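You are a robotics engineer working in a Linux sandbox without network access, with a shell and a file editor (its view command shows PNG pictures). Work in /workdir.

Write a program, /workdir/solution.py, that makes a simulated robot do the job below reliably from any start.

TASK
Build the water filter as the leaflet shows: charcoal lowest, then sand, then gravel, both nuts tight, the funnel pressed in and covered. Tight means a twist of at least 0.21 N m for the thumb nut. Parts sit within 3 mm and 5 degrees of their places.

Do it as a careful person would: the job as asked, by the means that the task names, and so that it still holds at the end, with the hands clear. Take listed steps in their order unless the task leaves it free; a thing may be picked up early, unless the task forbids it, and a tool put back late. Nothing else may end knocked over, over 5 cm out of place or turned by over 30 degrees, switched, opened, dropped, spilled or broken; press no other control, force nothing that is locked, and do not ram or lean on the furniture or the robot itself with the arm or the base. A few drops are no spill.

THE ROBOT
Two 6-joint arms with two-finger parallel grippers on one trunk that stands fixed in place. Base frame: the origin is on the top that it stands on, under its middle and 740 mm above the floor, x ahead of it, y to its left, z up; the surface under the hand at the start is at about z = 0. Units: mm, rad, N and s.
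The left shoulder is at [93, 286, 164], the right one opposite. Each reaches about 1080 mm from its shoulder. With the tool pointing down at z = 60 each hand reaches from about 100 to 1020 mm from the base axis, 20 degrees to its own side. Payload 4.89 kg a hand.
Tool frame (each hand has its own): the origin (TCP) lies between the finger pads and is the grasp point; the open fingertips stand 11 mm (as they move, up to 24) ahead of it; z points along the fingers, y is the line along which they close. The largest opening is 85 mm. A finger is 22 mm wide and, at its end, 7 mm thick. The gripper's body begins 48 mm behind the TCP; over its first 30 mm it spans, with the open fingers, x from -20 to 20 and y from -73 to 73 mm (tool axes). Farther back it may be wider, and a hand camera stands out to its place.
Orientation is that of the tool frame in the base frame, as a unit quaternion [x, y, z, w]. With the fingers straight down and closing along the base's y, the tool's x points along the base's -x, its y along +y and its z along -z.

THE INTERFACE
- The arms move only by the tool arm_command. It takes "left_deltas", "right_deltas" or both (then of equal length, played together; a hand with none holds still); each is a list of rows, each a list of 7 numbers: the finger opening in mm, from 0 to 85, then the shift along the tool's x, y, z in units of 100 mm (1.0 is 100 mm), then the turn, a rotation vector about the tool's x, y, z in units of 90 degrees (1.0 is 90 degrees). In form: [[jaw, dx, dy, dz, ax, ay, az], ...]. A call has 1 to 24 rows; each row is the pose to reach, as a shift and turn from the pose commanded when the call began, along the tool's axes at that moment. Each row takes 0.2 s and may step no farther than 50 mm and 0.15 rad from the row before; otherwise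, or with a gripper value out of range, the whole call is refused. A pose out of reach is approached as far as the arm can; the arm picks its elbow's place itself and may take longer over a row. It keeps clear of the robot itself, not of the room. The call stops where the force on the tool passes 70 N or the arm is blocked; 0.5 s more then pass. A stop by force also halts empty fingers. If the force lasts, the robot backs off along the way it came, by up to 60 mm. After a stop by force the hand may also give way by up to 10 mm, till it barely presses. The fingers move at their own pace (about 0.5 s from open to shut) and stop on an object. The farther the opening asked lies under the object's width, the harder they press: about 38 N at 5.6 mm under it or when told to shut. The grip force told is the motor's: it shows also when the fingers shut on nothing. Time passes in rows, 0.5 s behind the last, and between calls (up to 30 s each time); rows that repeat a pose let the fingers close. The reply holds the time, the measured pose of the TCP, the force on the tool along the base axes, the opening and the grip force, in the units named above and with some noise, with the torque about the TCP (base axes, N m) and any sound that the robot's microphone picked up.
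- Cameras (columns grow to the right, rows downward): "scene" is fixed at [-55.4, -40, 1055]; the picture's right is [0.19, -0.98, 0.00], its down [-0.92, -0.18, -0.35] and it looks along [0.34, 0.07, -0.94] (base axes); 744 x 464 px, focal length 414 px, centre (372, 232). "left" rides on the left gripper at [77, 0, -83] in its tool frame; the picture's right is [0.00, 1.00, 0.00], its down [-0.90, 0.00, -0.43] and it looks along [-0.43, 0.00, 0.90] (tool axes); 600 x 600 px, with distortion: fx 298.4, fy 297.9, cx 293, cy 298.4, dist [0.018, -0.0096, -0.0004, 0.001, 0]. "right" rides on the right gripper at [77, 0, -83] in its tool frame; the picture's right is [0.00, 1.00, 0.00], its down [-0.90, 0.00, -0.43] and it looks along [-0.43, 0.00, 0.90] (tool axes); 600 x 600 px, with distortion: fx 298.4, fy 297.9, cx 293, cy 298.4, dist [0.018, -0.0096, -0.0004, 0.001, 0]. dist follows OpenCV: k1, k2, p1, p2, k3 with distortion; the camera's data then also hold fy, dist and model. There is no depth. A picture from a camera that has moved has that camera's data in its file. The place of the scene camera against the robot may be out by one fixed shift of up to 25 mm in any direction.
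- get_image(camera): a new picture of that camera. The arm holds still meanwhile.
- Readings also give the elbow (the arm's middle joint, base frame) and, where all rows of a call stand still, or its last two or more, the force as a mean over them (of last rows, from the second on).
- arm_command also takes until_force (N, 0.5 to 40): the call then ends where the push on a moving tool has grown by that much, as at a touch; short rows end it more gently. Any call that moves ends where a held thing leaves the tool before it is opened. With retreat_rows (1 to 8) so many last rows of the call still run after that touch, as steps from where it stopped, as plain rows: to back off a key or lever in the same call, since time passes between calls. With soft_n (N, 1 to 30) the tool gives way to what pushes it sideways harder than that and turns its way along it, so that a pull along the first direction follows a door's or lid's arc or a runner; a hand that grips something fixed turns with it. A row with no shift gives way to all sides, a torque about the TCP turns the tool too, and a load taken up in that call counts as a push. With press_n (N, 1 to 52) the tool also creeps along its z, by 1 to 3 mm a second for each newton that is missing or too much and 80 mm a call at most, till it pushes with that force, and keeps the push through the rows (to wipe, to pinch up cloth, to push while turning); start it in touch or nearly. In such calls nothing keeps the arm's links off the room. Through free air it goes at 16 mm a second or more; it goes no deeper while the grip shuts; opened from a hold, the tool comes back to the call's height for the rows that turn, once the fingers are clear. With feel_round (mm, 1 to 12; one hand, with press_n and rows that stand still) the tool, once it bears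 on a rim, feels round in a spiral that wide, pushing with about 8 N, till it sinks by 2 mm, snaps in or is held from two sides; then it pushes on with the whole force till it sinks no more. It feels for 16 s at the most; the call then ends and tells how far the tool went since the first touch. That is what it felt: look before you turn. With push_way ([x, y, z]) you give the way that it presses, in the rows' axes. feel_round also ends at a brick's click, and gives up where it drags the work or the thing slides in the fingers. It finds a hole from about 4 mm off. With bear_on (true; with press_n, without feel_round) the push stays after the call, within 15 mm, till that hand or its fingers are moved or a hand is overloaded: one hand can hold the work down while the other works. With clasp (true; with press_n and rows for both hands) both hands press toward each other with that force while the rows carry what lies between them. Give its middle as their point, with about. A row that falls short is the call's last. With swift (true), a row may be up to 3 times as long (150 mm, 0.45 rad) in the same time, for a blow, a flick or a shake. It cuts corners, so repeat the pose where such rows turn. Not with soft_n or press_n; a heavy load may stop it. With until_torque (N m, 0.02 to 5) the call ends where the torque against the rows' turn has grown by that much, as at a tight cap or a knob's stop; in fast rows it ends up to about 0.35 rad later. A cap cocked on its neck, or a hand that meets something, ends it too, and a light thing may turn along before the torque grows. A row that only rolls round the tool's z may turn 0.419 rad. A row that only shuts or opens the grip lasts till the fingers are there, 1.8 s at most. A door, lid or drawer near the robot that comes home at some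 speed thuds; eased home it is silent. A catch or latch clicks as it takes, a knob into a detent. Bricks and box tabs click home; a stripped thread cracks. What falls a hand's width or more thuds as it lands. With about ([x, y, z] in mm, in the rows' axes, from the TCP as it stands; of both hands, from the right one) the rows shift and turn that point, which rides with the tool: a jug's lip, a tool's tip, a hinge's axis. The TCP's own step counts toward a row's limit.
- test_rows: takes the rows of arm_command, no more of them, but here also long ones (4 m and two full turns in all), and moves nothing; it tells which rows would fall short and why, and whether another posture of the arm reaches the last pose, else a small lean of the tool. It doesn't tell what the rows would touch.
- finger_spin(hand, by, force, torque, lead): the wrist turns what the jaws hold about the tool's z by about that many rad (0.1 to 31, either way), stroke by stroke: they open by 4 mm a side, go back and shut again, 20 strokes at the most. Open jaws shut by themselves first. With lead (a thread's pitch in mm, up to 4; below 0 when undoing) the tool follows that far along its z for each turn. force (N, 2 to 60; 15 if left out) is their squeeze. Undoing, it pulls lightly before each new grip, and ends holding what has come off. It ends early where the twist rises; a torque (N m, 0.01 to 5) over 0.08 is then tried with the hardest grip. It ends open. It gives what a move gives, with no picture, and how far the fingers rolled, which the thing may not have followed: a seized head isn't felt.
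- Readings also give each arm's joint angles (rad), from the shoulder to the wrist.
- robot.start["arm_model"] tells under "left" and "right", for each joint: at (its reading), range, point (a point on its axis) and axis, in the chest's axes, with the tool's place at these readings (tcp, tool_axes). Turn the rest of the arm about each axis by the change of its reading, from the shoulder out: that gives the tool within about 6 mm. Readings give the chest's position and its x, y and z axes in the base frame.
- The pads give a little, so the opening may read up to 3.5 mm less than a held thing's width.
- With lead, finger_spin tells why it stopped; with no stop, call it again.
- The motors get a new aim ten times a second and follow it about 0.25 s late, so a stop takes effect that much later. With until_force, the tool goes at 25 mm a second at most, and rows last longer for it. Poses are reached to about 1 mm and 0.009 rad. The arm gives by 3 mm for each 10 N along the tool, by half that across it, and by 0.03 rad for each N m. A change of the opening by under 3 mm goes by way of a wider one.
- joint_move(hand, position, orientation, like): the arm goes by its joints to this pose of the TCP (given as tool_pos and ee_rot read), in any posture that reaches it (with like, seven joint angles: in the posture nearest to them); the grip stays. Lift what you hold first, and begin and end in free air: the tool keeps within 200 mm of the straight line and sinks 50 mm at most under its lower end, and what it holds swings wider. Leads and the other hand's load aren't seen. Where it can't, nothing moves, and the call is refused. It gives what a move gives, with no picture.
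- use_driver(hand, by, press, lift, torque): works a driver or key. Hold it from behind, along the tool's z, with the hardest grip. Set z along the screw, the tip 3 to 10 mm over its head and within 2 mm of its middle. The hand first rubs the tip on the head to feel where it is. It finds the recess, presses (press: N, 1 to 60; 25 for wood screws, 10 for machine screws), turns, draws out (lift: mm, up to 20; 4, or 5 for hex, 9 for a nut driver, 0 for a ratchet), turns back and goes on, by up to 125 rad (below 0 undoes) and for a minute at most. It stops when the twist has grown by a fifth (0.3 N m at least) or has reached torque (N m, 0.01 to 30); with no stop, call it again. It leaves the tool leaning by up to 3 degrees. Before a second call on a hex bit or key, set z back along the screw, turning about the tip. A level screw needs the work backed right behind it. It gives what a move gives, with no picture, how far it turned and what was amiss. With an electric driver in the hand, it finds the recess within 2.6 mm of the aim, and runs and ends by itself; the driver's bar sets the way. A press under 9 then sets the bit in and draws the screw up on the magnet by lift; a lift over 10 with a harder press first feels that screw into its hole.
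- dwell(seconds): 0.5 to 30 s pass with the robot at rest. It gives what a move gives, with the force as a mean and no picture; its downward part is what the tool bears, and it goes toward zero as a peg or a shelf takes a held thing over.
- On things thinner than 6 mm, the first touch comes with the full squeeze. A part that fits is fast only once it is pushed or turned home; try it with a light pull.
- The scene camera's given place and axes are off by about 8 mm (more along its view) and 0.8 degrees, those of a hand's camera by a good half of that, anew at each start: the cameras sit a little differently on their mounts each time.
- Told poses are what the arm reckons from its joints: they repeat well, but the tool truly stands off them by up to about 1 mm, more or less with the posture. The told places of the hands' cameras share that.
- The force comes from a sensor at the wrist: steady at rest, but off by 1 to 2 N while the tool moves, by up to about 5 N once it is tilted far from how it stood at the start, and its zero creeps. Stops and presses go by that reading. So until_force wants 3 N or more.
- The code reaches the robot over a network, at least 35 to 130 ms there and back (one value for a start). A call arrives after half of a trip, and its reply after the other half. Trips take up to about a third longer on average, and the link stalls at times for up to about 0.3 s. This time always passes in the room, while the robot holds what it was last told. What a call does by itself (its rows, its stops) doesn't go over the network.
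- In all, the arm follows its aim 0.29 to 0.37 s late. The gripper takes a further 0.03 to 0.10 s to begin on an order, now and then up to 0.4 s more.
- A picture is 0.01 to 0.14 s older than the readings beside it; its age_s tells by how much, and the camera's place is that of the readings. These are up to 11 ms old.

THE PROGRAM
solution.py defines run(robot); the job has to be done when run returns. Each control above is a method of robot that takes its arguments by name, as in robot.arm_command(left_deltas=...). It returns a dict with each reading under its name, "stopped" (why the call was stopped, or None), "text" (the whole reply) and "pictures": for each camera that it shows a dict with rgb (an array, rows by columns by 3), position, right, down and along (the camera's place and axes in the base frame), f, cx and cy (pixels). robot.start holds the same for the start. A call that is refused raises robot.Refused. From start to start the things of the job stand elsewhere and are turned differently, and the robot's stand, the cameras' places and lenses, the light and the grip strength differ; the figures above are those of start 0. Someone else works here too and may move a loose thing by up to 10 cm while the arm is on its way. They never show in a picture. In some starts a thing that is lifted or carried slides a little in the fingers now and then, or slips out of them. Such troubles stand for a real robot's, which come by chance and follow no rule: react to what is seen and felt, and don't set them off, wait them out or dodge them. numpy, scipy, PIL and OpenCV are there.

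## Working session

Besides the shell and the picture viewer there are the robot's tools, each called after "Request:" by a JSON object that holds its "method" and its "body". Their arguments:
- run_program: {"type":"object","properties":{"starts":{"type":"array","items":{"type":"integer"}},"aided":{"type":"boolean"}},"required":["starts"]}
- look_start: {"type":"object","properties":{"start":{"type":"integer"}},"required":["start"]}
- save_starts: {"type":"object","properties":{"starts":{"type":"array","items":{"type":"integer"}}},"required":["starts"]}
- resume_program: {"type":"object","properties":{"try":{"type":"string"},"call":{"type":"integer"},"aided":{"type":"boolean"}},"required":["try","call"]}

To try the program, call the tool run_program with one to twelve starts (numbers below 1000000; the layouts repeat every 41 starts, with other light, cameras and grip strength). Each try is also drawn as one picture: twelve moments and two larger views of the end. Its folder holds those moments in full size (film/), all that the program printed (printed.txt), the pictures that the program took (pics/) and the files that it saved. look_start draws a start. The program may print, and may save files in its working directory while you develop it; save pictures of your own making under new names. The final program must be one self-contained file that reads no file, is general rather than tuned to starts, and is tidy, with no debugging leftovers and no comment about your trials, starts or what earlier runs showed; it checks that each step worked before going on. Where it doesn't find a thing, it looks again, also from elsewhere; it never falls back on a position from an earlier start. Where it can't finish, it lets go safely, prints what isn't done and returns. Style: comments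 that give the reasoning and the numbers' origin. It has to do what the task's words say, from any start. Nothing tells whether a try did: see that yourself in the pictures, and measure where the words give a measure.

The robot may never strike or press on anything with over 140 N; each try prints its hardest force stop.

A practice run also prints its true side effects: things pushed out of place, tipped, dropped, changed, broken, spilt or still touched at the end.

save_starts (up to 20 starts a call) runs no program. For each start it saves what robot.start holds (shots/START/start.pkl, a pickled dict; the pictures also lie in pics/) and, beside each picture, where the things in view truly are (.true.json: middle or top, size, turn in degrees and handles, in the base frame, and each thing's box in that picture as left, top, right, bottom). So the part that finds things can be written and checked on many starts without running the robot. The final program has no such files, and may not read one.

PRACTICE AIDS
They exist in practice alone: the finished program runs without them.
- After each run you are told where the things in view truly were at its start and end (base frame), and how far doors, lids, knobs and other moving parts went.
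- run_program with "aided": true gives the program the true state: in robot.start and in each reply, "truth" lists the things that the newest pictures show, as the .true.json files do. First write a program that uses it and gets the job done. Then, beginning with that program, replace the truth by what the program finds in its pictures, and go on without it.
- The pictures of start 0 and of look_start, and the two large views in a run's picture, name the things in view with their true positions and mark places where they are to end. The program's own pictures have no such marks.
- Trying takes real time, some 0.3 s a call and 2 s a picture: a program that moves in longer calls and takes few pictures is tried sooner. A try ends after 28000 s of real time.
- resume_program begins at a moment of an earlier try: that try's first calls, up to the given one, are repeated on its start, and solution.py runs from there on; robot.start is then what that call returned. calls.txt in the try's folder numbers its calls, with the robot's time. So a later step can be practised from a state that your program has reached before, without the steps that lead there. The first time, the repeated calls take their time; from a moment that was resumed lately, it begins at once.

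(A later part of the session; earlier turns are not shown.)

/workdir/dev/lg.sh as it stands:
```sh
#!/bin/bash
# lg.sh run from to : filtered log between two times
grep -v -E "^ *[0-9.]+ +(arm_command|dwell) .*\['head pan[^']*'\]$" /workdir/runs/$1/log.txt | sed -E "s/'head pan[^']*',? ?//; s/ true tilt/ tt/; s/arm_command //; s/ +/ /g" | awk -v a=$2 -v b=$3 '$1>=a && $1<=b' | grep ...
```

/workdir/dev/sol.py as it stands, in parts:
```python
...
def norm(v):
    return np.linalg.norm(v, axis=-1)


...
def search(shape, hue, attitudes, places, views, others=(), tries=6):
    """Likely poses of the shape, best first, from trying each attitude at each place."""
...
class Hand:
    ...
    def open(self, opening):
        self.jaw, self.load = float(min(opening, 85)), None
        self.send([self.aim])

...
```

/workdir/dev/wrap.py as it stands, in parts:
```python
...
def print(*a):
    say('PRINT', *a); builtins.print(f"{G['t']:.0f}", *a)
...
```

Request:
{"method": "run_program", "body": {"starts": [9,12,13,14], "aided": true}}

```text
start 9: the program ran to its end; ended at 770 s after 375 calls; force stops 0; side effects: none; picture: runs/020_start9/film.png
truly, at the start (base frame, mm): filter stand middle [344.0, 24.0, 111.0], turned -87.0 degrees; steel cup middle [242.0, -186.0, 26.0], turned 110.0 degrees; spacer sleeve middle [333.0, 356.0, 59.0], turned -83.0 degrees; spacer sleeve middle [339.0, 306.0, 59.0], turned -83.0 degrees; spout plate middle [543.0, 320.0, 12.0], turned 53.0 degrees; top plate middle [267.0, 379.0, 19.0], turned 90.0 degrees; charcoal cartridge middle [513.0, -288.0, 22.0], turned -143.0 degrees; sand cartridge middle [352.0, -193.0, 22.0], turned 122.0 degrees; gravel cartridge middle [297.0, -291.0, 22.0], turned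 176.0 degrees; funnel lid middle [381.0, -277.0, 14.0], turned -87.0 degrees; thumb nut middle [213.0, -31.0, 8.0], turned -7.0 degrees; thumb nut middle [339.0, -98.0, 8.0], turned -101.0 degrees; leaflet middle [588.0, -16.0, 133.0], turned -88.0 degrees; red fuse middle [397.0, -390.0, 23.0], turned -90.0 degrees; blue fuse middle [397.0, -426.0, 23.0], turned -90.0 degrees; battery cell middle [317.0, -390.0, 38.0], turned -90.0 degrees
truly, at the end (base frame, mm): filter stand middle [344.0, 24.0, 111.0], turned -87.0 degrees; steel cup middle [343.0, 24.0, 38.0], turned 129.0 degrees; spacer sleeve middle [333.0, 356.0, 59.0], turned -83.0 degrees; spacer sleeve middle [339.0, 306.0, 59.0], turned -83.0 degrees; spout plate middle [345.0, 24.0, 83.0], turned 93.0 degrees; top plate middle [120.0, -122.0, 10.0], turned -165.0 degrees; charcoal cartridge middle [513.0, -288.0, 22.0], turned -143.0 degrees; thumb nut middle [213.0, -31.0, 8.0], turned -7.0 degrees; funnel middle [154.0, 261.0, 31.0], turned 62.0 degrees
758 top plate upright
770 Not done: charcoal, sand, gravel, first sleeve, second sleeve, top plate, first nut, second nut, funnel, lid

start 12: the program ran to its end; ended at 2027 s after 986 calls; force stops 0; side effects: none; picture: runs/020_start12/film.png
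truly, at the start (base frame, mm): filter stand middle [325.0, -151.0, 111.0], turned 17.0 degrees; steel cup middle [101.0, -217.0, 26.0], turned 121.0 degrees; spacer sleeve middle [422.0, 261.0, 59.0], turned -83.0 degrees; spacer sleeve middle [428.0, 211.0, 59.0], turned -83.0 degrees; spout plate middle [320.0, 258.0, 17.0], turned 3.0 degrees; top plate middle [406.0, 98.0, 19.0], turned -170.0 degrees; charcoal cartridge middle [137.0, -38.0, 22.0], turned 150.0 degrees; sand cartridge middle [391.0, -408.0, 22.0], turned 171.0 degrees; gravel cartridge middle [260.0, -319.0, 22.0], turned 3.0 degrees; thumb nut middle [497.0, -452.0, 8.0], turned -94.0 degrees; thumb nut middle [320.0, -16.0, 8.0], turned -111.0 degrees; funnel middle [232.0, 15.0, 26.0], turned -1.0 degrees; leaflet middle [606.0, -146.0, 133.0], turned -87.0 degrees; red fuse middle [397.0, -490.0, 23.0], turned -90.0 degrees; blue fuse middle [397.0, -526.0, 23.0], turned -90.0 degrees; yellow fuse middle [397.0, -562.0, 23.0], turned -90.0 degrees
truly, at the end (base frame, mm): filter stand middle [325.0, -151.0, 111.0], turned 17.0 degrees; steel cup middle [324.0, -150.0, 38.0], turned 167.0 degrees; spacer sleeve middle [433.0, 269.0, 59.0], turned -86.0 degrees; spacer sleeve middle [436.0, 219.0, 59.0], turned -87.0 degrees; spout plate middle [137.0, 132.0, 13.0], turned 165.0 degrees; top plate middle [90.0, 151.0, 25.0], turned -179.0 degrees; charcoal cartridge middle [137.0, -38.0, 22.0], turned 150.0 degrees; sand cartridge middle [391.0, -408.0, 22.0], turned 171.0 degrees; gravel cartridge middle [260.0, -319.0, 22.0], turned 3.0 degrees; funnel lid middle [179.0, -330.0, 14.0], turned -104.0 degrees; thumb nut middle [497.0, -452.0, 8.0], turned -94.0 degrees; thumb nut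 middle [320.0, -16.0, 8.0], turned -111.0 degrees; funnel middle [232.0, 15.0, 26.0], turned -1.0 degrees
225 upset the fingers did not get hold of it
451 spout plate: the fingers did not get hold of it
587 spout plate: the fingers did not get hold of it
720 spout plate: the fingers did not get hold of it
871 spout plate: the fingers did not get hold of it
1008 spout plate: it is not where it was
1144 spout plate: it is not where it was
1271 spout plate: the fingers did not get hold of it
1432 spout plate: it is not where it was
1605 spout plate: the fingers did not get hold of it
1756 spout plate: the fingers did not get hold of it
1887 spout plate: the fingers did not get hold of it
2011 spout plate: it is not where it was
2026 Not done: spout plate, charcoal, sand, gravel, first sleeve, second sleeve, top plate, first nut, second nut, funnel, lid

start 13: the program ran to its end; ended at 490 s after 239 calls; force stops 0; side effects: none; picture: runs/020_start13/film.png
truly, at the start (base frame, mm): filter stand middle [372.0, 14.0, 111.0], turned -21.0 degrees; steel cup middle [98.0, -245.0, 26.0], turned 21.0 degrees; spacer sleeve middle [368.0, 303.0, 59.0], turned -104.0 degrees; spacer sleeve middle [357.0, 255.0, 59.0], turned -104.0 degrees; spout plate middle [138.0, 258.0, 13.0], turned -101.0 degrees; top plate middle [307.0, 322.0, 21.0], turned 64.0 degrees; charcoal cartridge middle [310.0, -187.0, 22.0], turned 53.0 degrees; sand cartridge middle [421.0, -188.0, 22.0], turned -140.0 degrees; gravel cartridge middle [153.0, 38.0, 22.0], turned -97.0 degrees; funnel lid middle [224.0, -314.0, 14.0], turned 171.0 degrees; thumb nut middle [331.0, -93.0, 8.0], turned 96.0 degrees; thumb nut middle [414.0, -285.0, 8.0], turned 68.0 degrees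; funnel middle [494.0, 323.0, 26.0], turned -175.0 degrees; leaflet middle [612.0, 29.0, 133.0], turned -89.0 degrees; red fuse middle [397.0, -390.0, 23.0], turned -90.0 degrees; blue fuse middle [397.0, -426.0, 23.0], turned -90.0 degrees
truly, at the end (base frame, mm): filter stand middle [372.0, 14.0, 111.0], turned -21.0 degrees; steel cup middle [372.0, 14.0, 38.0], turned 31.0 degrees; spacer sleeve middle [369.0, 303.0, 59.0], turned -104.0 degrees; spacer sleeve middle [357.0, 255.0, 59.0], turned -104.0 degrees; spout plate middle [372.0, 14.0, 83.0], turned 159.0 degrees; top plate middle [201.0, -99.0, 10.0], turned 60.0 degrees; charcoal cartridge middle [310.0, -187.0, 22.0], turned 53.0 degrees; sand cartridge middle [421.0, -188.0, 22.0], turned -140.0 degrees; gravel cartridge middle [153.0, 38.0, 22.0], turned -97.0 degrees; funnel lid middle [224.0, -314.0, 14.0], turned 171.0 degrees; thumb nut middle [331.0, -93.0, 8.0], turned 96.0 degrees; thumb nut middle [414.0, -285.0, 8.0], turned 68.0 degrees; funnel middle [494.0, 323.0, 26.0], turned -175.0 degrees
147 upset the fingers did not get hold of it
476 top plate upright
490 Not done: charcoal, sand, gravel, first sleeve, second sleeve, top plate, first nut, second nut, funnel, lid

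start 14: the program ran to its end; ended at 2054 s after 946 calls; force stops 0; side effects: none; picture: runs/020_start14/film.png
truly, at the start (base frame, mm): filter stand middle [388.0, -71.0, 111.0], turned -86.0 degrees; steel cup middle [265.0, -332.0, 26.0], turned -56.0 degrees; spacer sleeve middle [362.0, 232.0, 59.0], turned -102.0 degrees; spacer sleeve middle [352.0, 183.0, 59.0], turned -102.0 degrees; spout plate middle [253.0, 30.0, 12.0], turned -120.0 degrees; top plate middle [212.0, 269.0, 21.0], turned -122.0 degrees; charcoal cartridge middle [363.0, -341.0, 22.0], turned 168.0 degrees; sand cartridge middle [271.0, -89.0, 22.0], turned -3.0 degrees; gravel cartridge middle [151.0, -227.0, 22.0], turned 2.0 degrees; funnel lid middle [425.0, -224.0, 14.0], turned 160.0 degrees; thumb nut middle [341.0, -200.0, 8.0], turned 9.0 degrees; thumb nut middle [466.0, -378.0, 8.0], turned 175.0 degrees; funnel middle [460.0, 219.0, 26.0], turned 129.0 degrees; red fuse middle [397.0, -490.0, 23.0], turned -90.0 degrees; blue fuse middle [397.0, -526.0, 23.0], turned -90.0 degrees; yellow fuse middle [397.0, -562.0, 23.0], turned -90.0 degrees
truly, at the end (base frame, mm): filter stand middle [388.0, -71.0, 111.0], turned -86.0 degrees; steel cup middle [386.0, -71.0, 38.0], turned -37.0 degrees; spacer sleeve middle [369.0, 250.0, 59.0], turned -103.0 degrees; spacer sleeve middle [357.0, 202.0, 59.0], turned -104.0 degrees; spout plate middle [147.0, -13.0, 12.0], turned 111.0 degrees; top plate middle [165.0, -8.0, 30.0], turned -178.0 degrees; charcoal cartridge middle [363.0, -341.0, 22.0], turned 168.0 degrees; sand cartridge middle [271.0, -89.0, 22.0], turned -3.0 degrees; gravel cartridge middle [151.0, -227.0, 22.0], turned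 2.0 degrees; funnel lid middle [425.0, -224.0, 14.0], turned 160.0 degrees; thumb nut middle [341.0, -200.0, 8.0], turned 9.0 degrees; thumb nut middle [466.0, -378.0, 8.0], turned 175.0 degrees; funnel middle [460.0, 219.0, 26.0], turned 129.0 degrees
227 upset the fingers did not get hold of it
448 spout plate: the fingers did not get hold of it
606 spout plate: the fingers did not get hold of it
764 spout plate: the fingers did not get hold of it
947 spout plate: it is not where it was
1090 spout plate: it does not stay in one place
1228 spout plate: it is not where it was
1399 spout plate: the fingers did not get hold of it
1575 spout plate: the fingers did not get hold of it
1767 spout plate: leant on something
1770 spout plate: leant on something
1912 spout plate: the fingers did not get hold of it
2045 spout plate: it is not where it was
2054 Not done: spout plate, charcoal, sand, gravel, first sleeve, second sleeve, top plate, first nut, second nut, funnel, lid
```

```bash
cd /workdir/dev; echo ---12; ./lg.sh 020_start12 80 600 175 | grep -v "stand 0\|^ *[0-9.]* route"; echo ---14; ./lg.sh 020_start14 80 460 175 | grep -v "stand 0\|^ *[0-9.]* route"; echo ---13;  ./lg.sh 020_start13 80 150 175 | grep -v "stand 0"
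```

```text
---12
 91.3 calibrate cpu 22 [array([-2.8, -6. , 5.8]), array([ 2.1, 1.7, -3.1])]
 91.3 sand 0.75 at [ 390.1 -406.6 21.4] tilt 0.0 | err [-0.9 1.4 -0.6] tt 0
 91.3 top plate 0.71 at [405.7 98.8 19.1] tilt 22.8 | err [-0.3 0.8 0.1] tt 23 dyaw -0.2
 91.3 funnel 0.75 at [231.5 15.4 26. ] tilt 0.0 | err [-0.5 0.4 0. ] tt 0
 91.3 first nut 0.74 at [318.9 -15.6 7.5] tilt 0.0 | err [-1.1 0.4 -0.5] tt 0
 91.3 second nut 0.69 at [ 496.1 -451.3 7.5] tilt 0.0 | err [-0.9 0.7 -0.5] tt 0
 91.3 charcoal 0.80 at [136.7 -37.5 21.4] tilt 0.0 | err [-0.3 0.5 -0.6] tt 0
 91.3 gravel 0.62 at [ 259. -318.1 21.4] tilt 0.0 | err [-1. 0.9 -0.6] tt 0
 91.3 spout plate 0.78 at [320.5 258.4 17.5] tilt 1.8 | err [0.5 0.4 0.5] tt 0 dyaw 0.0
 91.3 first sleeve 0.53 at [422.3 261.2 59.3] tilt 0.0 | err [0.3 0.2 0.3] tt 0
 91.3 second sleeve 0.48 at [428.4 211.6 59.5] tilt 0.0 | err [0.4 0.6 0.5] tt 0
 91.3 lid 0.73 at [ 178.3 -329.2 13.5] tilt 0.0 | err [-0.7 0.8 -0.5] tt 0
 91.3 cup 0.61 at [ 100.8 -215.5 26. ] tilt 0.0 | err [-0.2 1.5 0. ] tt 0
 91.3 grasp:spout plate pic 12
 91.3 grip right w 54 spin 0 lean 45 tool lean 45 risk 6.2 prospect -32 cpu 1.9 
 137.7 hover spout plate 0.67 at [317.6 258.5 17.5] tilt 1.8 | err [-2.4 0.5 0.5] tt 0 dyaw -0.0 moved [ 2.1 0.2 -2.1] [0. 0. 0.]
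 145.4 shut 54.4 24.3 [253.6 255.7 28. ] F [ 1.2 -0.8 2.4]
 147.7 set_down:spout plate pic 13
 167.3 {'until_force': 4} [149.6, 129.7, 118.9] F [0.9, -1.7, -1.6] w 54.4 ['stopped in row 7 (right hand): TOUCH']
 169.9 UPSET spout plate 120
 169.9 grasp:top plate pic 13
 169.9 grip right w 32 spin 45 lean 15 tool lean 16 risk 0.0 prospect -48 cpu 1.5 
 180.7 hover top plate 0.75 at [405.9 99.2 19.1] tilt 22.8 | err [-0.1 1.2 0.1] tt 23 dyaw -0.3 moved [-0.5 0. 0. ] [ 0. -0. 0.1]
 188.0 {'until_force': 4} [410.1, 94.0, 41.4] F [0.3, -0.3, 0.4] w 45.6 ['stopped in row 9 (right hand): TOUCH']
 190.0 shut 32.0 24.2 [411. 93.1 43.5] F [ 0.9 -0.4 0.2]
 192.1 set_down:top plate pic 14
 201.1 {'until_force': 4} [103.2, 153.3, 64.3] F [1.2, -0.3, -0.5] w 30.8 ['stopped in row 6 (right hand): TOUCH']
 203.7 UPSET top plate 0
 203.7 grasp:top plate pic 14
 203.7 grip right w 32 spin 75 lean 0 tool lean 0 risk 0.0 prospect -48 cpu 2.1 
 210.7 hover top plate 0.39 at [ 88.4 157.5 9.1] tilt 0.0 | err [ -1.6 6.5 -15.9] tt 11 dyaw 4.2 moved [-4.2 13.1 -0. ] [-0. -0. -5.2]
 210.7 grip right w 32 spin 75 lean 0 tool lean 0 risk 0.0 prospect -48 cpu 2.1 
 216.6 hover top plate 0.39 at [ 89.1 157.1 9.2] tilt 0.0 | err [ -0.9 6.1 -15.8] tt 11 dyaw 3.8 moved [ 0.2 -0.7 0. ] [0. 0. 0.4]
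 221.3 {'until_force': 4} [89.2, 157.5, 49.9] F [-0.3, 0.0, 1.8] w 45.6 ['stopped in row 14 (right hand): TOUCH']
 224.6 PRINT upset the fingers did not get hold of it
 224.6 survey:cup pic 16
 304.6 cands top plate [(0.8, [91.0, 151.0, 14.0], 168)]
 304.6 cands spout plate [(0.5, [293.0, 242.0, 12.0], 173), (0.38, [344.0, 115.0, 12.0], 177), (0.36, [309.0, 111.0, 12.0], 178)]
 304.6 cup 0.60 at [ 100.7 -215.4 26. ] tilt 0.0 | err [-0.3 1.6 0. ] tt 0
 304.6 grasp:cup pic 28
 304.6 grip left w 54 spin -75 lean 0 tool lean 0 risk 0.0 prospect 26 cpu 0.4 
 349.8 hover cup 0.49 at [ 101.6 -215. 26. ] tilt 0.0 | err [0.6 2. 0. ] tt 0 moved [0.2 0.9 0. ] [ 0. -0. 0.]
 357.8 shut 53.6 21.2 [ 101.5 -214.9 46.4] F [-0.7 0.4 0.6]
 360.1 insert:cup pic 29
 365.7 load cup 0.44 at [ 327.5 -150.3 276.6] tilt 0.2 | err [ 0.5 1.7 -0.4] tt 0 moved [-1.8 1.8 0. ] [ 0. -0. -0.]
 365.7 slid? cup 0.49 at [ 328.6 -150.9 274.5] tilt 0.1 | err [ 1.6 1.1 -2.5] tt 0 moved [-1.3 -0. 2.1] [-0. -0.3 0. ]
 378.5 load cup 0.45 at [ 323.9 -148.9 52.5] tilt 0.2 | err [-0.1 2.1 0.5] tt 0 moved [ 0.2 -0.1 -0. ] [ 0. -0. 0.]
 378.5 slid? cup 0.52 at [ 325.3 -149.9 50.1] tilt 0.0 | err [ 1.3 1.1 -1.9] tt 0 moved [-1.6 -0.3 2.4] [ 0. -0.2 -0. ]
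 382.8 {'until_force': 4} [322.8, -149.4, 58.5] F [-0.3, 0.3, 0.4] w 53.6 ['stopped in row 7 (left hand): TOUCH']
 382.8 lower True height 0.8
 385.4 inspect:cup pic 31
 386.6 off [-0.2 0.8 0.6] cup 0.66 at [ 324.9 -148.7 37.8] tilt 0.2 | err [ 0.9 1.3 -0.2] tt 0
 386.6 grasp:spout plate pic 32
 386.6 grip right w 54 spin 0 lean 135 tool lean 44 risk 6.8 prospect -18 cpu 1.2 
 430.8 hover spout plate 0.38 at [312.4 241.5 12.1] tilt 172.7 | err [175.4 109.5 -0.9] tt 176 dyaw 22.2 moved [-14.2 -2.8 12.9] [-0.1 0. -0.1]
 430.8 grip right w 54 spin 0 lean 135 tool lean 44 risk 14.4 prospect -18 cpu 1.0 
 439.8 hover spout plate 0.33 at [312.8 241.4 12.1] tilt 172.7 | err [175.8 109.4 -0.9] tt 176 dyaw 21.8 moved [-0.3 -0.1 0.3] [ 0.3 -0.1 0.3]
 448.0 shut 45.2 2.1 [271.9 235.5 31.2] F [-0.2 -3.4 8.2]
 451.0 PRINT spout plate: the fingers did not get hold of it
 451.0 survey:spout plate pic 34
 534.4 cands spout plate [(0.45, [308.0, 124.0, 12.0], 178), (0.43, [304.0, 186.0, 16.0], 174), (0.4, [346.0, 128.0, 12.0], 177), (0.31, [296.0, 256.0, 12.0], 171)]
 534.4 spout plate 0.25 at [308.1 124.3 11.9] tilt 178.4 | err [171.1 -7.7 -1.1] tt 176 dyaw 20.2
 534.4 grasp:spout plate pic 46
 534.4 grip left w 54 spin 0 lean 135 tool lean 45 risk 1.4 prospect -18 cpu 1.1 
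 576.1 hover spout plate 0.39 at [308.7 125. 11.9] tilt 178.4 | err [171.7 -7. -1.1] tt 176 dyaw 20.2 moved [-0.5 0.6 0.5] [-0. 0. -0.]
 584.0 shut 65.2 25.0 [243. 118.3 24.4] F [-1.3 0.6 0.8]
 587.0 PRINT spout plate: the fingers did not get hold of it
 587.0 survey:spout plate pic 47
---14
 95.3 calibrate cpu 24 [array([-3.8, 0.5, -9.9]), array([-3.6, 1.9, -6.8])]
 95.3 sand 0.48 at [269.5 -89.3 21.4] tilt 0.0 | err [-1.5 -0.3 -0.6] tt 0
 95.3 top plate 0.75 at [209.9 269.3 20.3] tilt 8.4 | err [-2.1 0.3 -0.7] tt 9 dyaw 0.2
 95.3 funnel 0.70 at [459.1 219.1 26. ] tilt 0.0 | err [-0.9 0.1 0. ] tt 0
 95.3 first nut 0.71 at [ 339.2 -199.8 7.5] tilt 0.0 | err [-1.8 0.2 -0.5] tt 0
 95.3 second nut 0.65 at [ 464.6 -378.9 7.5] tilt 0.0 | err [-1.4 -0.9 -0.5] tt 0
 95.3 charcoal 0.78 at [ 362. -341.2 21.4] tilt 0.0 | err [-1. -0.2 -0.6] tt 0
 95.3 gravel 0.71 at [ 149.1 -227.3 21.4] tilt 0.0 | err [-1.9 -0.3 -0.6] tt 0
 95.3 spout plate 0.78 at [251.6 29.7 11.8] tilt 0.3 | err [-1.4 -0.3 -0.2] tt 0 dyaw 0.1
 95.3 first sleeve 0.55 at [360.8 232.5 60.5] tilt 0.0 | err [-1.2 0.5 1.5] tt 0
 95.3 second sleeve 0.49 at [350.6 183.4 59.6] tilt 0.0 | err [-1.4 0.4 0.6] tt 0
 95.3 lid 0.77 at [ 423.3 -224.4 13.5] tilt 0.0 | err [-1.7 -0.4 -0.5] tt 0
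 95.3 cup 0.69 at [ 263.8 -332.6 26. ] tilt 0.0 | err [-1.2 -0.6 0. ] tt 0
 95.3 grasp:spout plate pic 12
 95.3 grip right w 54 spin 0 lean 45 tool lean 45 risk 0.0 prospect -32 cpu 2.4 
 139.1 hover spout plate 0.79 at [252. 29.7 11.8] tilt 0.3 | err [-1. -0.3 -0.2] tt 0 dyaw 0.0 moved [-0.1 -0.3 0.1] [0.1 0. 0.1]
 147.5 shut 54.0 20.1 [263. 49.8 23.2] F [0.2 0. 0.1]
 149.9 set_down:spout plate pic 13
 165.4 {'until_force': 4} [159.5, -31.0, 40.3] F [-0.4, -2.8, 3.6] w 54.0 ['stopped in row 9 (right hand): TOUCH']
 168.2 UPSET spout plate 120
 168.2 grasp:top plate pic 13
 168.2 grip right w 32 spin 15 lean 0 tool lean 8 risk 0.0 prospect -48 cpu 1.3 
 178.2 hover top plate 0.79 at [210.9 268.6 20.3] tilt 8.4 | err [-1.1 -0.4 -0.7] tt 9 dyaw 0.1 moved [ 0.3 -1.2 0.1] [-0. 0. 0.2]
 186.3 {'until_force': 4} [211.7, 271.5, 41.0] F [0.0, 0.2, 1.3] w 46.4 ['stopped in row 11 (right hand): TOUCH']
 188.8 shut 32.0 19.8 [211.8 271.6 43.3] F [-0.2 0.1 -0.1]
 191.3 set_down:top plate pic 14
 202.0 {'until_force': 4} [160.6, -9.7, 55.3] F [0.5, 0.2, 0.8] w 32.0 ['stopped in row 8 (right hand): TOUCH']
 204.9 UPSET top plate 0
 204.9 grasp:top plate pic 14
 204.9 grip right w 32 spin 60 lean 0 tool lean 0 risk 0.0 prospect -48 cpu 2.1 
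 211.9 hover top plate 0.30 at [162.3 -2.8 9.2] tilt 0.0 | err [ -0.7 6.2 -20.8] tt 16 dyaw -4.7 moved [-7.4 1.6 0. ] [ 0. -0. 4.7]
 211.9 grip right w 32 spin 60 lean 0 tool lean 0 risk 0.0 prospect -48 cpu 2.2 
 218.3 hover top plate 0.30 at [162.4 -4.2 9.2] tilt 0.0 | err [ -0.6 4.8 -20.8] tt 16 dyaw -3.5 moved [ 1.1 -0.9 -0. ] [-0. 0. -1.2]
 223.1 {'until_force': 4} [163.1, -3.9, 53.2] F [0.1, 0.3, 0.4] w 46.4 ['stopped in row 14 (right hand): TOUCH']
 226.8 PRINT upset the fingers did not get hold of it
 226.8 survey:cup pic 16
 311.2 cands top plate [(0.85, [160.0, -9.0, 20.0], 164), (0.28, [188.0, -8.0, 20.0], 164)]
 311.2 cands spout plate [(0.51, [233.0, 257.0, 12.0], 180), (0.39, [222.0, 194.0, 19.0], 178)]
 311.2 cup 0.73 at [ 263.9 -332.5 26. ] tilt 0.0 | err [-1.1 -0.5 0. ] tt 0
 311.2 grasp:cup pic 28
 311.2 grip left w 54 spin -60 lean 0 tool lean 0 risk 0.0 prospect 26 cpu 0.4 
 352.5 hover cup 0.51 at [ 263.8 -332. 26. ] tilt 0.0 | err [-1.2 0. 0. ] tt 0 moved [ 0.5 0.2 -0. ] [ 0. 0. -0.]
 361.0 shut 53.6 19.1 [ 263.7 -331.7 46.6] F [-0.8 -0.1 0.6]
 363.3 insert:cup pic 29
 369.4 load cup 0.50 at [387.7 -72.2 276. ] tilt 0.0 | err [-0.3 -0.2 0. ] tt 0 moved [-1.5 0.4 0. ] [ 0. 0. -0.]
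 369.4 slid? cup 0.51 at [388.2 -72.5 275.1] tilt 0.8 | err [ 0.2 -0.5 -0.9] tt 0 moved [-0.6 0. 1. ] [-0. 0.8 -0. ]
 382.5 load cup 0.55 at [384.7 -71.4 52.7] tilt 0.0 | err [-0.3 -0.4 -0.3] tt 0 moved [0. 0.1 0. ] [-0. 0. -0.]
 382.5 slid? cup 0.60 at [384.9 -71.6 52.1] tilt 0.4 | err [-0.1 -0.6 -0.9] tt 0 moved [-0.3 -0.1 0.6] [-0. 0.4 -0. ]
 388.0 {'until_force': 5} [385.4, -70.3, 58.6] F [0.0, -0.2, 1.0] w 53.6 ['stopped in row 4 (left hand): TOUCH']
 388.0 lower True height -0.3
 390.9 inspect:cup pic 31
 392.1 off [-0.7 -0.3 0.5] cup 0.70 at [385.7 -71. 38.8] tilt 0.2 | err [-0.3 -0. 0.8] tt 0
 392.1 grasp:spout plate pic 32
 392.1 grip right w 54 spin -180 lean 180 tool lean 0 risk 4.7 prospect -44 cpu 1.0 
 435.0 hover spout plate 0.49 at [228. 255.9 11.8] tilt 179.5 | err [ 81. 268.9 -0.2] tt 180 dyaw 57.1 moved [ 4.7 -1.8 -0. ] [-0. 0. -0.]
 444.6 shut 44.6 3.3 [173.6 267.7 26.7] F [-1.4 -3.9 10.8]
 447.9 PRINT spout plate: the fingers did not get hold of it
 447.9 survey:spout plate pic 33
---13
 95.7 calibrate cpu 25 [array([ 0.4, 1.4, -6.2]), array([-1.5, -0.5, -7.8])]
 95.7 sand 0.67 at [ 420.1 -188.5 21.4] tilt 0.0 | err [-0.9 -0.5 -0.6] tt 0
 95.7 top plate 0.78 at [304.7 320.9 20.3] tilt 8.5 | err [-2.3 -1.1 -0.7] tt 9 dyaw -0.1
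 95.7 funnel 0.80 at [492.2 322.8 26. ] tilt 0.0 | err [-1.8 -0.2 0. ] tt 0
 95.7 first nut 0.71 at [330.7 -94.6 7.5] tilt 0.0 | err [-0.3 -1.6 -0.5] tt 0
 95.7 second nut 0.59 at [ 414.1 -285.9 7.5] tilt 0.0 | err [ 0.1 -0.9 -0.5] tt 0
 95.7 charcoal 0.75 at [ 309.5 -187.8 21.4] tilt 0.0 | err [-0.5 -0.8 -0.6] tt 0
 95.7 gravel 0.67 at [152.2 35.8 21.4] tilt 0.0 | err [-0.8 -2.2 -0.6] tt 0
 95.7 spout plate 0.83 at [135.8 256. 12.8] tilt 22.1 | err [-2.2 -2. -0.2] tt 22 dyaw 0.5
 95.7 first sleeve 0.61 at [367. 302.3 60.4] tilt 0.0 | err [-1. -0.7 1.4] tt 0
 95.7 second sleeve 0.60 at [355.3 253.9 60.3] tilt 0.0 | err [-1.7 -1.1 1.3] tt 0
 95.7 lid 0.75 at [ 224.2 -313.9 13.5] tilt 0.0 | err [ 0.2 0.1 -0.5] tt 0
 95.7 cup 0.52 at [ 99.2 -245.5 26. ] tilt 0.0 | err [ 1.2 -0.5 0. ] tt 0
 95.7 grasp:spout plate pic 12
 95.7 grip right w 54 spin 0 lean 0 tool lean 22 risk 0.0 prospect -48 cpu 0.5 
 136.0 hover spout plate 0.75 at [138.1 257. 12.8] tilt 22.1 | err [ 0.1 -1. -0.2] tt 22 dyaw 0.4 moved [-1.3 -1.9 0.8] [0. 0.1 0.1]
 144.1 shut 45.1 4.0 [125.7 227.4 35.6] F [-4.5 0.2 3.6]
 147.2 PRINT upset the fingers did not get hold of it
 147.2 survey:top plate pic 13
```

View /workdir/runs/020_start14/film.png

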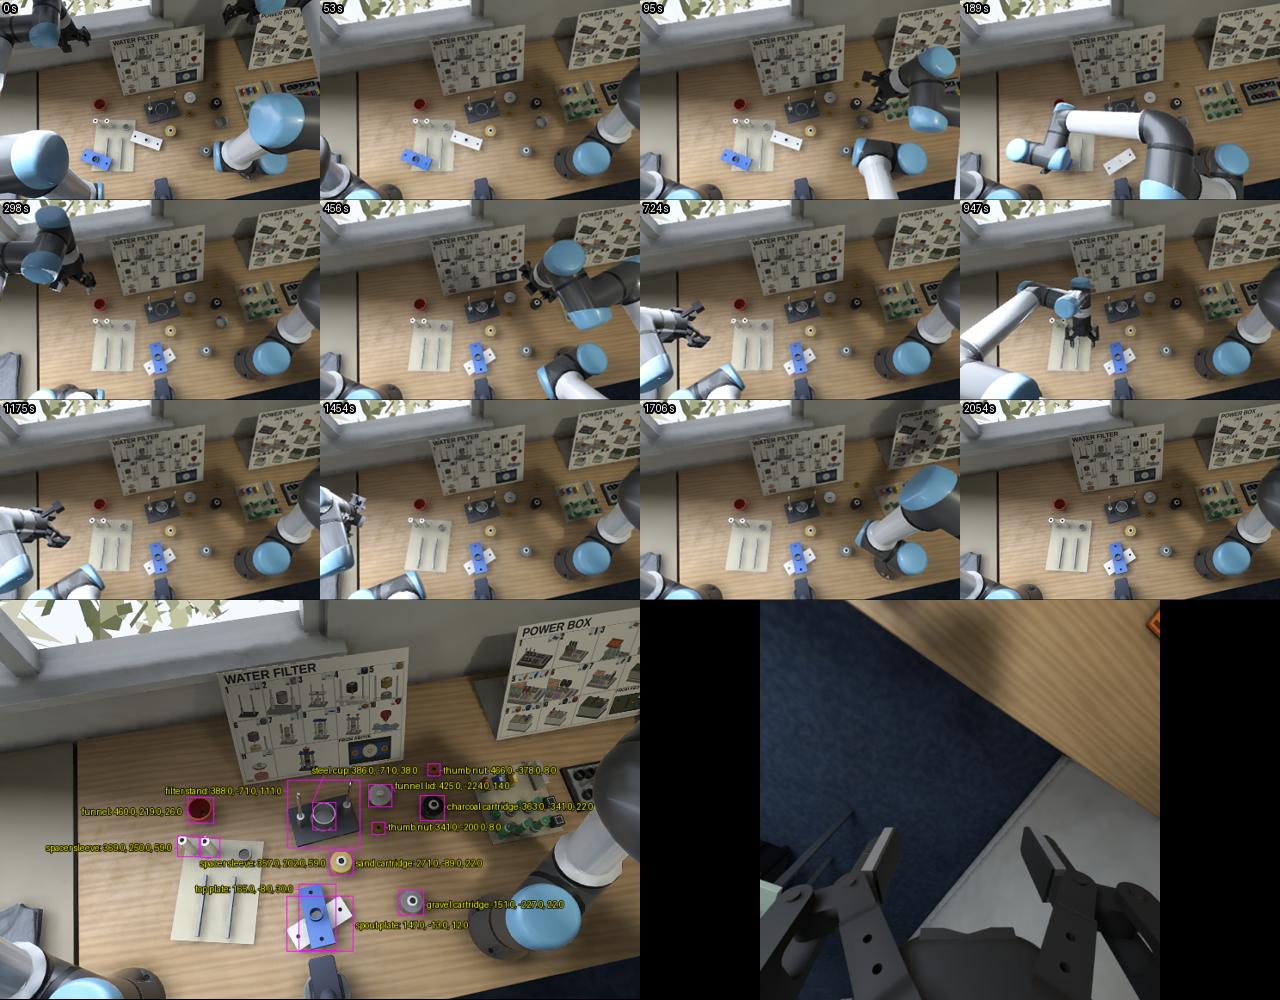

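```bash
cd /workdir/dev; ./lg.sh 020_start13 147 490 165 | grep -E "grip|next|hover|shut|plate|UPSET" | head -24; echo --- 9; ./lg.sh 020_start9 95 770 165 | grep -E "grip|next|hover|shut|UPSET|cands|TOUCH|thud" | head -50; python3 - <<'EOF'
import re,glob,collections,numpy as np
D=collections.defaultdict(lambda:([],[]))
for f in glob.glob('/workdir/runs/01[49]_*/log.txt')+glob.glob('/workdir/runs/020_*/log.txt'):
    for l in open(f):
        m=re.search(r'hover (.*?) (\d\.\d\d) at .*? tilt ([\d.]+) \| err \[(.*?)\] true tilt (\d+)',l)
        if m:
            e=np.linalg.norm([float(x) for x in m[4].split()]); n=m[1].replace('first ','').replace('second ','')
            n={'sand':'cartridge','gravel':'cartridge','charcoal':'cartridge'}.get(n,n)+(' lying' if int(m[5])>35 else '')
            D[n][int(e>6)].append(float(m[2]))
for n,(a,b) in sorted(D.items()): print(n,len(a),'true',sorted(a)[:6],'false',sorted(b)[::-1][:8])
EOF
```

```text
 147.2 survey:top plate pic 13
 231.5 cands spout plate [(0.77, [135.0, 256.0, 13.0], 23), (0.43, [379.0, -720.0, 20.0], 16)]
 231.5 top plate 0.77 at [305.2 320.9 21. ] tilt 9.0 | err [-1.8 -1.1 0. ] tt 9 dyaw 0.3
 231.5 grasp:top plate pic 25
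 231.5 grip left w 32 spin -60 lean 0 tool lean 9 risk 0.1 prospect -48 cpu 1.9 
 260.4 hover top plate 0.77 at [306.1 320.9 21. ] tilt 9.0 | err [-0.9 -1.1 0. ] tt 9 dyaw 0.3 moved [-0.8 -0.1 -0. ] [ 0. -0. -0.]
 270.4 shut 32.8 32.6 [306.7 325.1 43.1] F [ 0.2 -0.2 0. ]
 272.6 set_down:top plate pic 26
 292.4 UPSET top plate 0
 292.4 grasp:top plate pic 26
 292.4 grip left w 54 spin -180 lean 0 tool lean 0 risk 0.2 prospect -48 cpu 2.2 
 302.1 hover top plate 0.82 at [ 199.4 -100.8 9.1] tilt 0.0 | err [-0.6 -0.8 -0.9] tt 0 dyaw 0.1 moved [ 0.4 -1. 0. ] [-0. -0. -0.1]
 310.3 shut 53.9 31.7 [145.1 -86.4 22.2] F [-0.2 0.3 0.5]
 312.4 set_down:top plate pic 27
 327.9 UPSET top plate 0
 327.9 grasp:top plate pic 27
 327.9 grip left w 54 spin -180 lean 0 tool lean 0 risk 0.0 prospect -48 cpu 2.2 
 333.8 hover top plate 0.82 at [ 198.4 -102.2 9.2] tilt 0.0 | err [-1.6 -1.2 -0.8] tt 0 dyaw 0.6 moved [-2.7 -0.3 0. ] [-0. -0. -0.6]
 342.0 shut 53.9 30.6 [225.8 -53.8 22.8] F [-0.4 0.7 1. ]
 344.1 set_down:top plate pic 28
 356.6 UPSET top plate 0
 356.6 grip left w 54 spin -75 lean 0 tool lean 0 risk 0.0 prospect 26 cpu 0.4 
 361.9 hover cup 0.66 at [ 97.7 -245.5 26. ] tilt 0.0 | err [-0.3 -0.5 0. ] tt 0 moved [ 0.6 -1.3 -0. ] [ 0. -0. -0.]
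 370.1 shut 53.7 27.2 [ 97.7 -245.9 47.5] F [-1.3 0.3 3. ]
--- 9
 138.0 hover spout plate 0.78 at [543. 320. 12.] tilt 2.6 | err [-0. -0. 0.] tt 0 dyaw -0.2 moved [ 0.5 -2. -0. ] [0. 0. 0.1]
 146.0 shut 54.0 35.9 [506.5 272.8 25.4] F [-1.4 -0.6 0.4]
 162.1 {'until_force': 4} [171.3, -149.1, 26.3] F [0.0, 0.0, -0.2] w 54.0 ['stopped in row 9 (right hand): TOUCH']
 164.8 UPSET spout plate 0
 164.8 grip right w 24 spin -90 lean 0 tool lean 0 risk 0.0 prospect -48 cpu 1.9 
 173.9 hover spout plate 0.75 at [ 119.8 -120.1 11.8] tilt 0.0 | err [-0.2 -0.1 -0.2] tt 0 dyaw 0.1 moved [0.2 0.1 0. ] [ 0. 0. -0.1]
 181.6 {'until_force': 4} [119.1, -120.2, 39.5] F [-0.8, -0.4, 1.6] w 38.4 ['stopped in row 12 (right hand): TOUCH']
 183.7 shut 24.0 34.3 [ 119.2 -120.1 41.6] F [-1.2 -0.4 0.7]
 200.5 {'until_force': 4} [120.0, -119.9, 41.7] F [-0.8, -0.4, 1.2] w 24.0 ['stopped in row 10 (right hand): TOUCH']
 203.2 UPSET spout plate 0
 203.2 grip right w 54 spin 180 lean 45 tool lean 45 risk 0.0 prospect -32 cpu 2.2 
 222.2 hover spout plate 0.79 at [ 119. -120.3 11.8] tilt 0.0 | err [-1. -0.3 -0.2] tt 0 dyaw 0.1 moved [-0.7 0.3 0.7] [-0.1 -0. -0.1]
 230.1 shut 54.0 31.7 [ 95.9 -120.8 24.3] F [ 0.8 -0.5 0.3]
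 260.6 {'until_force': 4} [191.8, 68.8, 37.5] F [-1.9, -0.9, 1.7] w 54.0 ['stopped in row 11 (right hand): TOUCH']
 263.2 UPSET spout plate 120
 263.2 grip left w 32 spin 90 lean 15 tool lean 16 risk 0.0 prospect -48 cpu 1.1 
 288.8 hover top plate 0.74 at [265.3 379.8 17.9] tilt 7.0 | err [-1.7 0.8 -1.1] tt 7 dyaw 0.5 moved [ 0.5 0.4 -0.1] [ 0. -0. 0.]
 296.4 {'until_force': 4} [270.1, 382.8, 40.3] F [0.8, -1.2, 0.8] w 46.4 ['stopped in row 11 (left hand): TOUCH']
 298.4 shut 32.8 36.3 [270.9 383.8 42.3] F [ 0.3 -1.3 0.3]
 317.2 {'until_force': 4} [119.9, -124.8, 34.0] F [-1.5, -0.1, -0.5] w 32.8 ['stopped in row 9 (left hand): TOUCH']
 319.9 UPSET top plate 0
 319.9 grip left w 32 spin -75 lean 0 tool lean 0 risk 0.1 prospect -48 cpu 2.0 
 331.4 hover top plate 0.76 at [ 119.3 -119.5 9.2] tilt 0.0 | err [-0.7 1.5 -0.8] tt 0 dyaw 0.1 moved [ 0.7 -0.5 -0. ] [-0. 0. -0.1]
 339.6 {'until_force': 4} [119.3, -119.6, 29.3] F [0.6, -0.6, 0.9] w 46.4 ['stopped in row 12 (left hand): TOUCH']
 341.9 shut 32.0 36.4 [ 119.3 -119.5 31.3] F [0. 0.1 0.4]
 358.7 {'until_force': 4} [120.1, -120.1, 31.2] F [0.0, -0.6, 0.8] w 32.0 ['stopped in row 11 (left hand): TOUCH']
 361.4 UPSET top plate 0
 361.4 grip left w 32 spin 60 lean 0 tool lean 0 risk 0.1 prospect -48 cpu 1.7 
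 371.0 hover top plate 0.79 at [ 119. -119.1 9.2] tilt 0.0 | err [-1. 0.9 -0.8] tt 0 dyaw -0.1 moved [ 1.2 -0.7 -0. ] [ 0. -0. 0.1]
 379.1 {'until_force': 4} [118.8, -118.8, 29.2] F [-0.2, -0.3, 0.8] w 46.4 ['stopped in row 12 (left hand): TOUCH']
 381.2 shut 32.8 37.0 [ 118.5 -118.8 31.3] F [ 0.1 -0.3 0.1]
 394.1 {'until_force': 4} [120.0, -120.1, 31.5] F [-0.1, 0.1, 1.0] w 32.8 ['stopped in row 11 (left hand): TOUCH']
 396.8 UPSET top plate 0
 396.8 grip right w 54 spin 30 lean 0 tool lean 0 risk 0.0 prospect 26 cpu 0.8 
 422.0 hover cup 0.72 at [ 242.8 -186.6 26. ] tilt 0.0 | err [ 0.8 -0.6 0. ] tt 0 moved [-0.9 0. 0. ] [ 0. 0. -0.]
 429.9 shut 53.2 31.2 [ 243.6 -186. 46.4] F [-1.2 -0.4 0.7]
 455.8 {'until_force': 5} [344.0, 24.4, 58.2] F [-0.5, -0.2, 1.0] w 53.2 ['stopped in row 4 (right hand): TOUCH']
 541.7 cands spout plate [(0.9, [171.0, 75.0, 12.0], 179), (0.56, [150.0, 79.0, 12.0], 179), (0.5, [226.0, 64.0, 9.0], 1), (0.45, [249.0, 333.0, 24.0], 169)]
 541.7 grip left w 54 spin -180 lean 135 tool lean 45 risk 1.1 prospect -18 cpu 1.1 
 575.2 hover spout plate 0.64 at [170.5 76.4 11.8] tilt 179.3 | err [-1.5 1.4 -0.2] tt 180 dyaw -0.4 moved [ 0.3 1.6 -0.3] [0.1 0. 0.1]
 583.3 shut 54.0 34.1 [192.8 72.2 24. ] F [0.6 1.3 4.8]
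 585.5 next left w 24 spin 45 lean 0 tool lean 0 risk 0.0 prospect 26 cpu 0.9 [200. 70.]
 602.5 {'until_force': 4} [200.2, 70.6, 39.3] F [-4.4, -0.6, 0.7] w 54.0 ['stopped in row 8 (left hand): TOUCH']
 685.8 cands spout plate [(0.96, [191.0, 62.0, 12.0], 0), (0.44, [248.0, 332.0, 23.0], 168)]
 685.8 grip right w 24 spin 45 lean 0 tool lean 0 risk 0.0 prospect 26 cpu 0.9 
 716.7 hover spout plate 0.68 at [191.6 61.7 11.8] tilt 0.4 | err [-0.4 -0.3 -0.2] tt 0 dyaw 0.5 moved [ 0.1 -0.6 -0. ] [-0. -0. 0.]
 724.5 {'until_force': 4} [192.6, 61.6, 39.7] F [-0.8, -0.5, 1.0] w 38.0 ['stopped in row 11 (right hand): TOUCH']
 726.6 shut 24.0 32.6 [192.1 61.4 41.9] F [-0.9 -0.3 1.3]
 754.4 {'until_force': 5} [344.6, 24.3, 113.0] F [-0.4, -1.0, 1.2] w 24.0 ['stopped in row 8 (right hand): TOUCH']
cartridge 66 true [0.37, 0.41, 0.42, 0.44, 0.45, 0.49] false [0.09]
cartridge lying 2 true [0.53, 0.74] false []
cup 31 true [0.49, 0.51, 0.56, 0.57, 0.58, 0.58] false []
cup lying 7 true [0.27, 0.34, 0.42, 0.43, 0.45, 0.48] false [0.3]
funnel 11 true [0.48, 0.61, 0.73, 0.74, 0.74, 0.74] false []
funnel lying 5 true [0.52, 0.53, 0.56, 0.63, 0.72] false []
lid 14 true [0.44, 0.53, 0.53, 0.54, 0.6, 0.6] false [0.45]
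nut 46 true [0.47, 0.49, 0.51, 0.52, 0.53, 0.54] false []
sleeve 34 true [0.43, 0.44, 0.44, 0.45, 0.45, 0.45] false [0.72, 0.72, 0.68, 0.68, 0.66, 0.66, 0.62, 0.61]
sleeve lying 1 true [0.55] false [0.36, 0.34]
spout plate 38 true [0.52, 0.57, 0.57, 0.66, 0.67, 0.67] false [0.23]
spout plate lying 9 true [0.45, 0.46, 0.55, 0.55, 0.56, 0.56] false [0.49, 0.49, 0.48, 0.45, 0.45, 0.43, 0.42, 0.39]
top plate 26 true [0.55, 0.67, 0.67, 0.68, 0.69, 0.7] false [0.54, 0.39, 0.39, 0.3, 0.3]
top plate lying 3 true [0.82, 0.83, 0.84] false [0.6, 0.59, 0.57]
```

```bash
cd /workdir; ls; wc -l src/*.py; cat dev/build.sh dev/mk.sh; cat dev/ed.py
```

```text
cache
cache_old
dev
pics
runs
shots
solution.py
src
src_014
src_019
src_v1
start0
view
   96 src/10_geom.py
  226 src/20_shapes.py
  440 src/30_vision.py
   95 src/40_robot.py
  154 src/45_hand.py
  277 src/50_room.py
  124 src/55_clear.py
  477 src/60_job.py
 1889 total
#!/bin/bash
cd /workdir; cat src/*.py > dev/sol.py
#!/bin/bash
# dev build: solution + wrapper (+ optional extra file)
cd /workdir; dev/build.sh; cat dev/sol.py dev/wrap.py $1 > solution.py; python3 -m pyflakes dev/sol.py 2>/dev/null; python3 -c "import ast;ast.parse(open('solution.py').read())"
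def sub(f,a,b,n=1):
    f='/workdir/src/'+f; s=open(f).read(); assert s.count(a)>=1,(f,a); assert n==0 or s.count(a)==n,(f,a,s.count(a)); open(f,'w').write(s.replace(a,b))
def between(f,a,b,new):
    f='/workdir/src/'+f; s=open(f).read(); i=s.index(a); j=s.index(b,i); open(f,'w').write(s[:i]+new+s[j:])
G,SH,VI,RO,HA,RM,JO='10_geom.py','20_shapes.py','30_vision.py','40_robot.py','45_hand.py','50_room.py','60_job.py'
```

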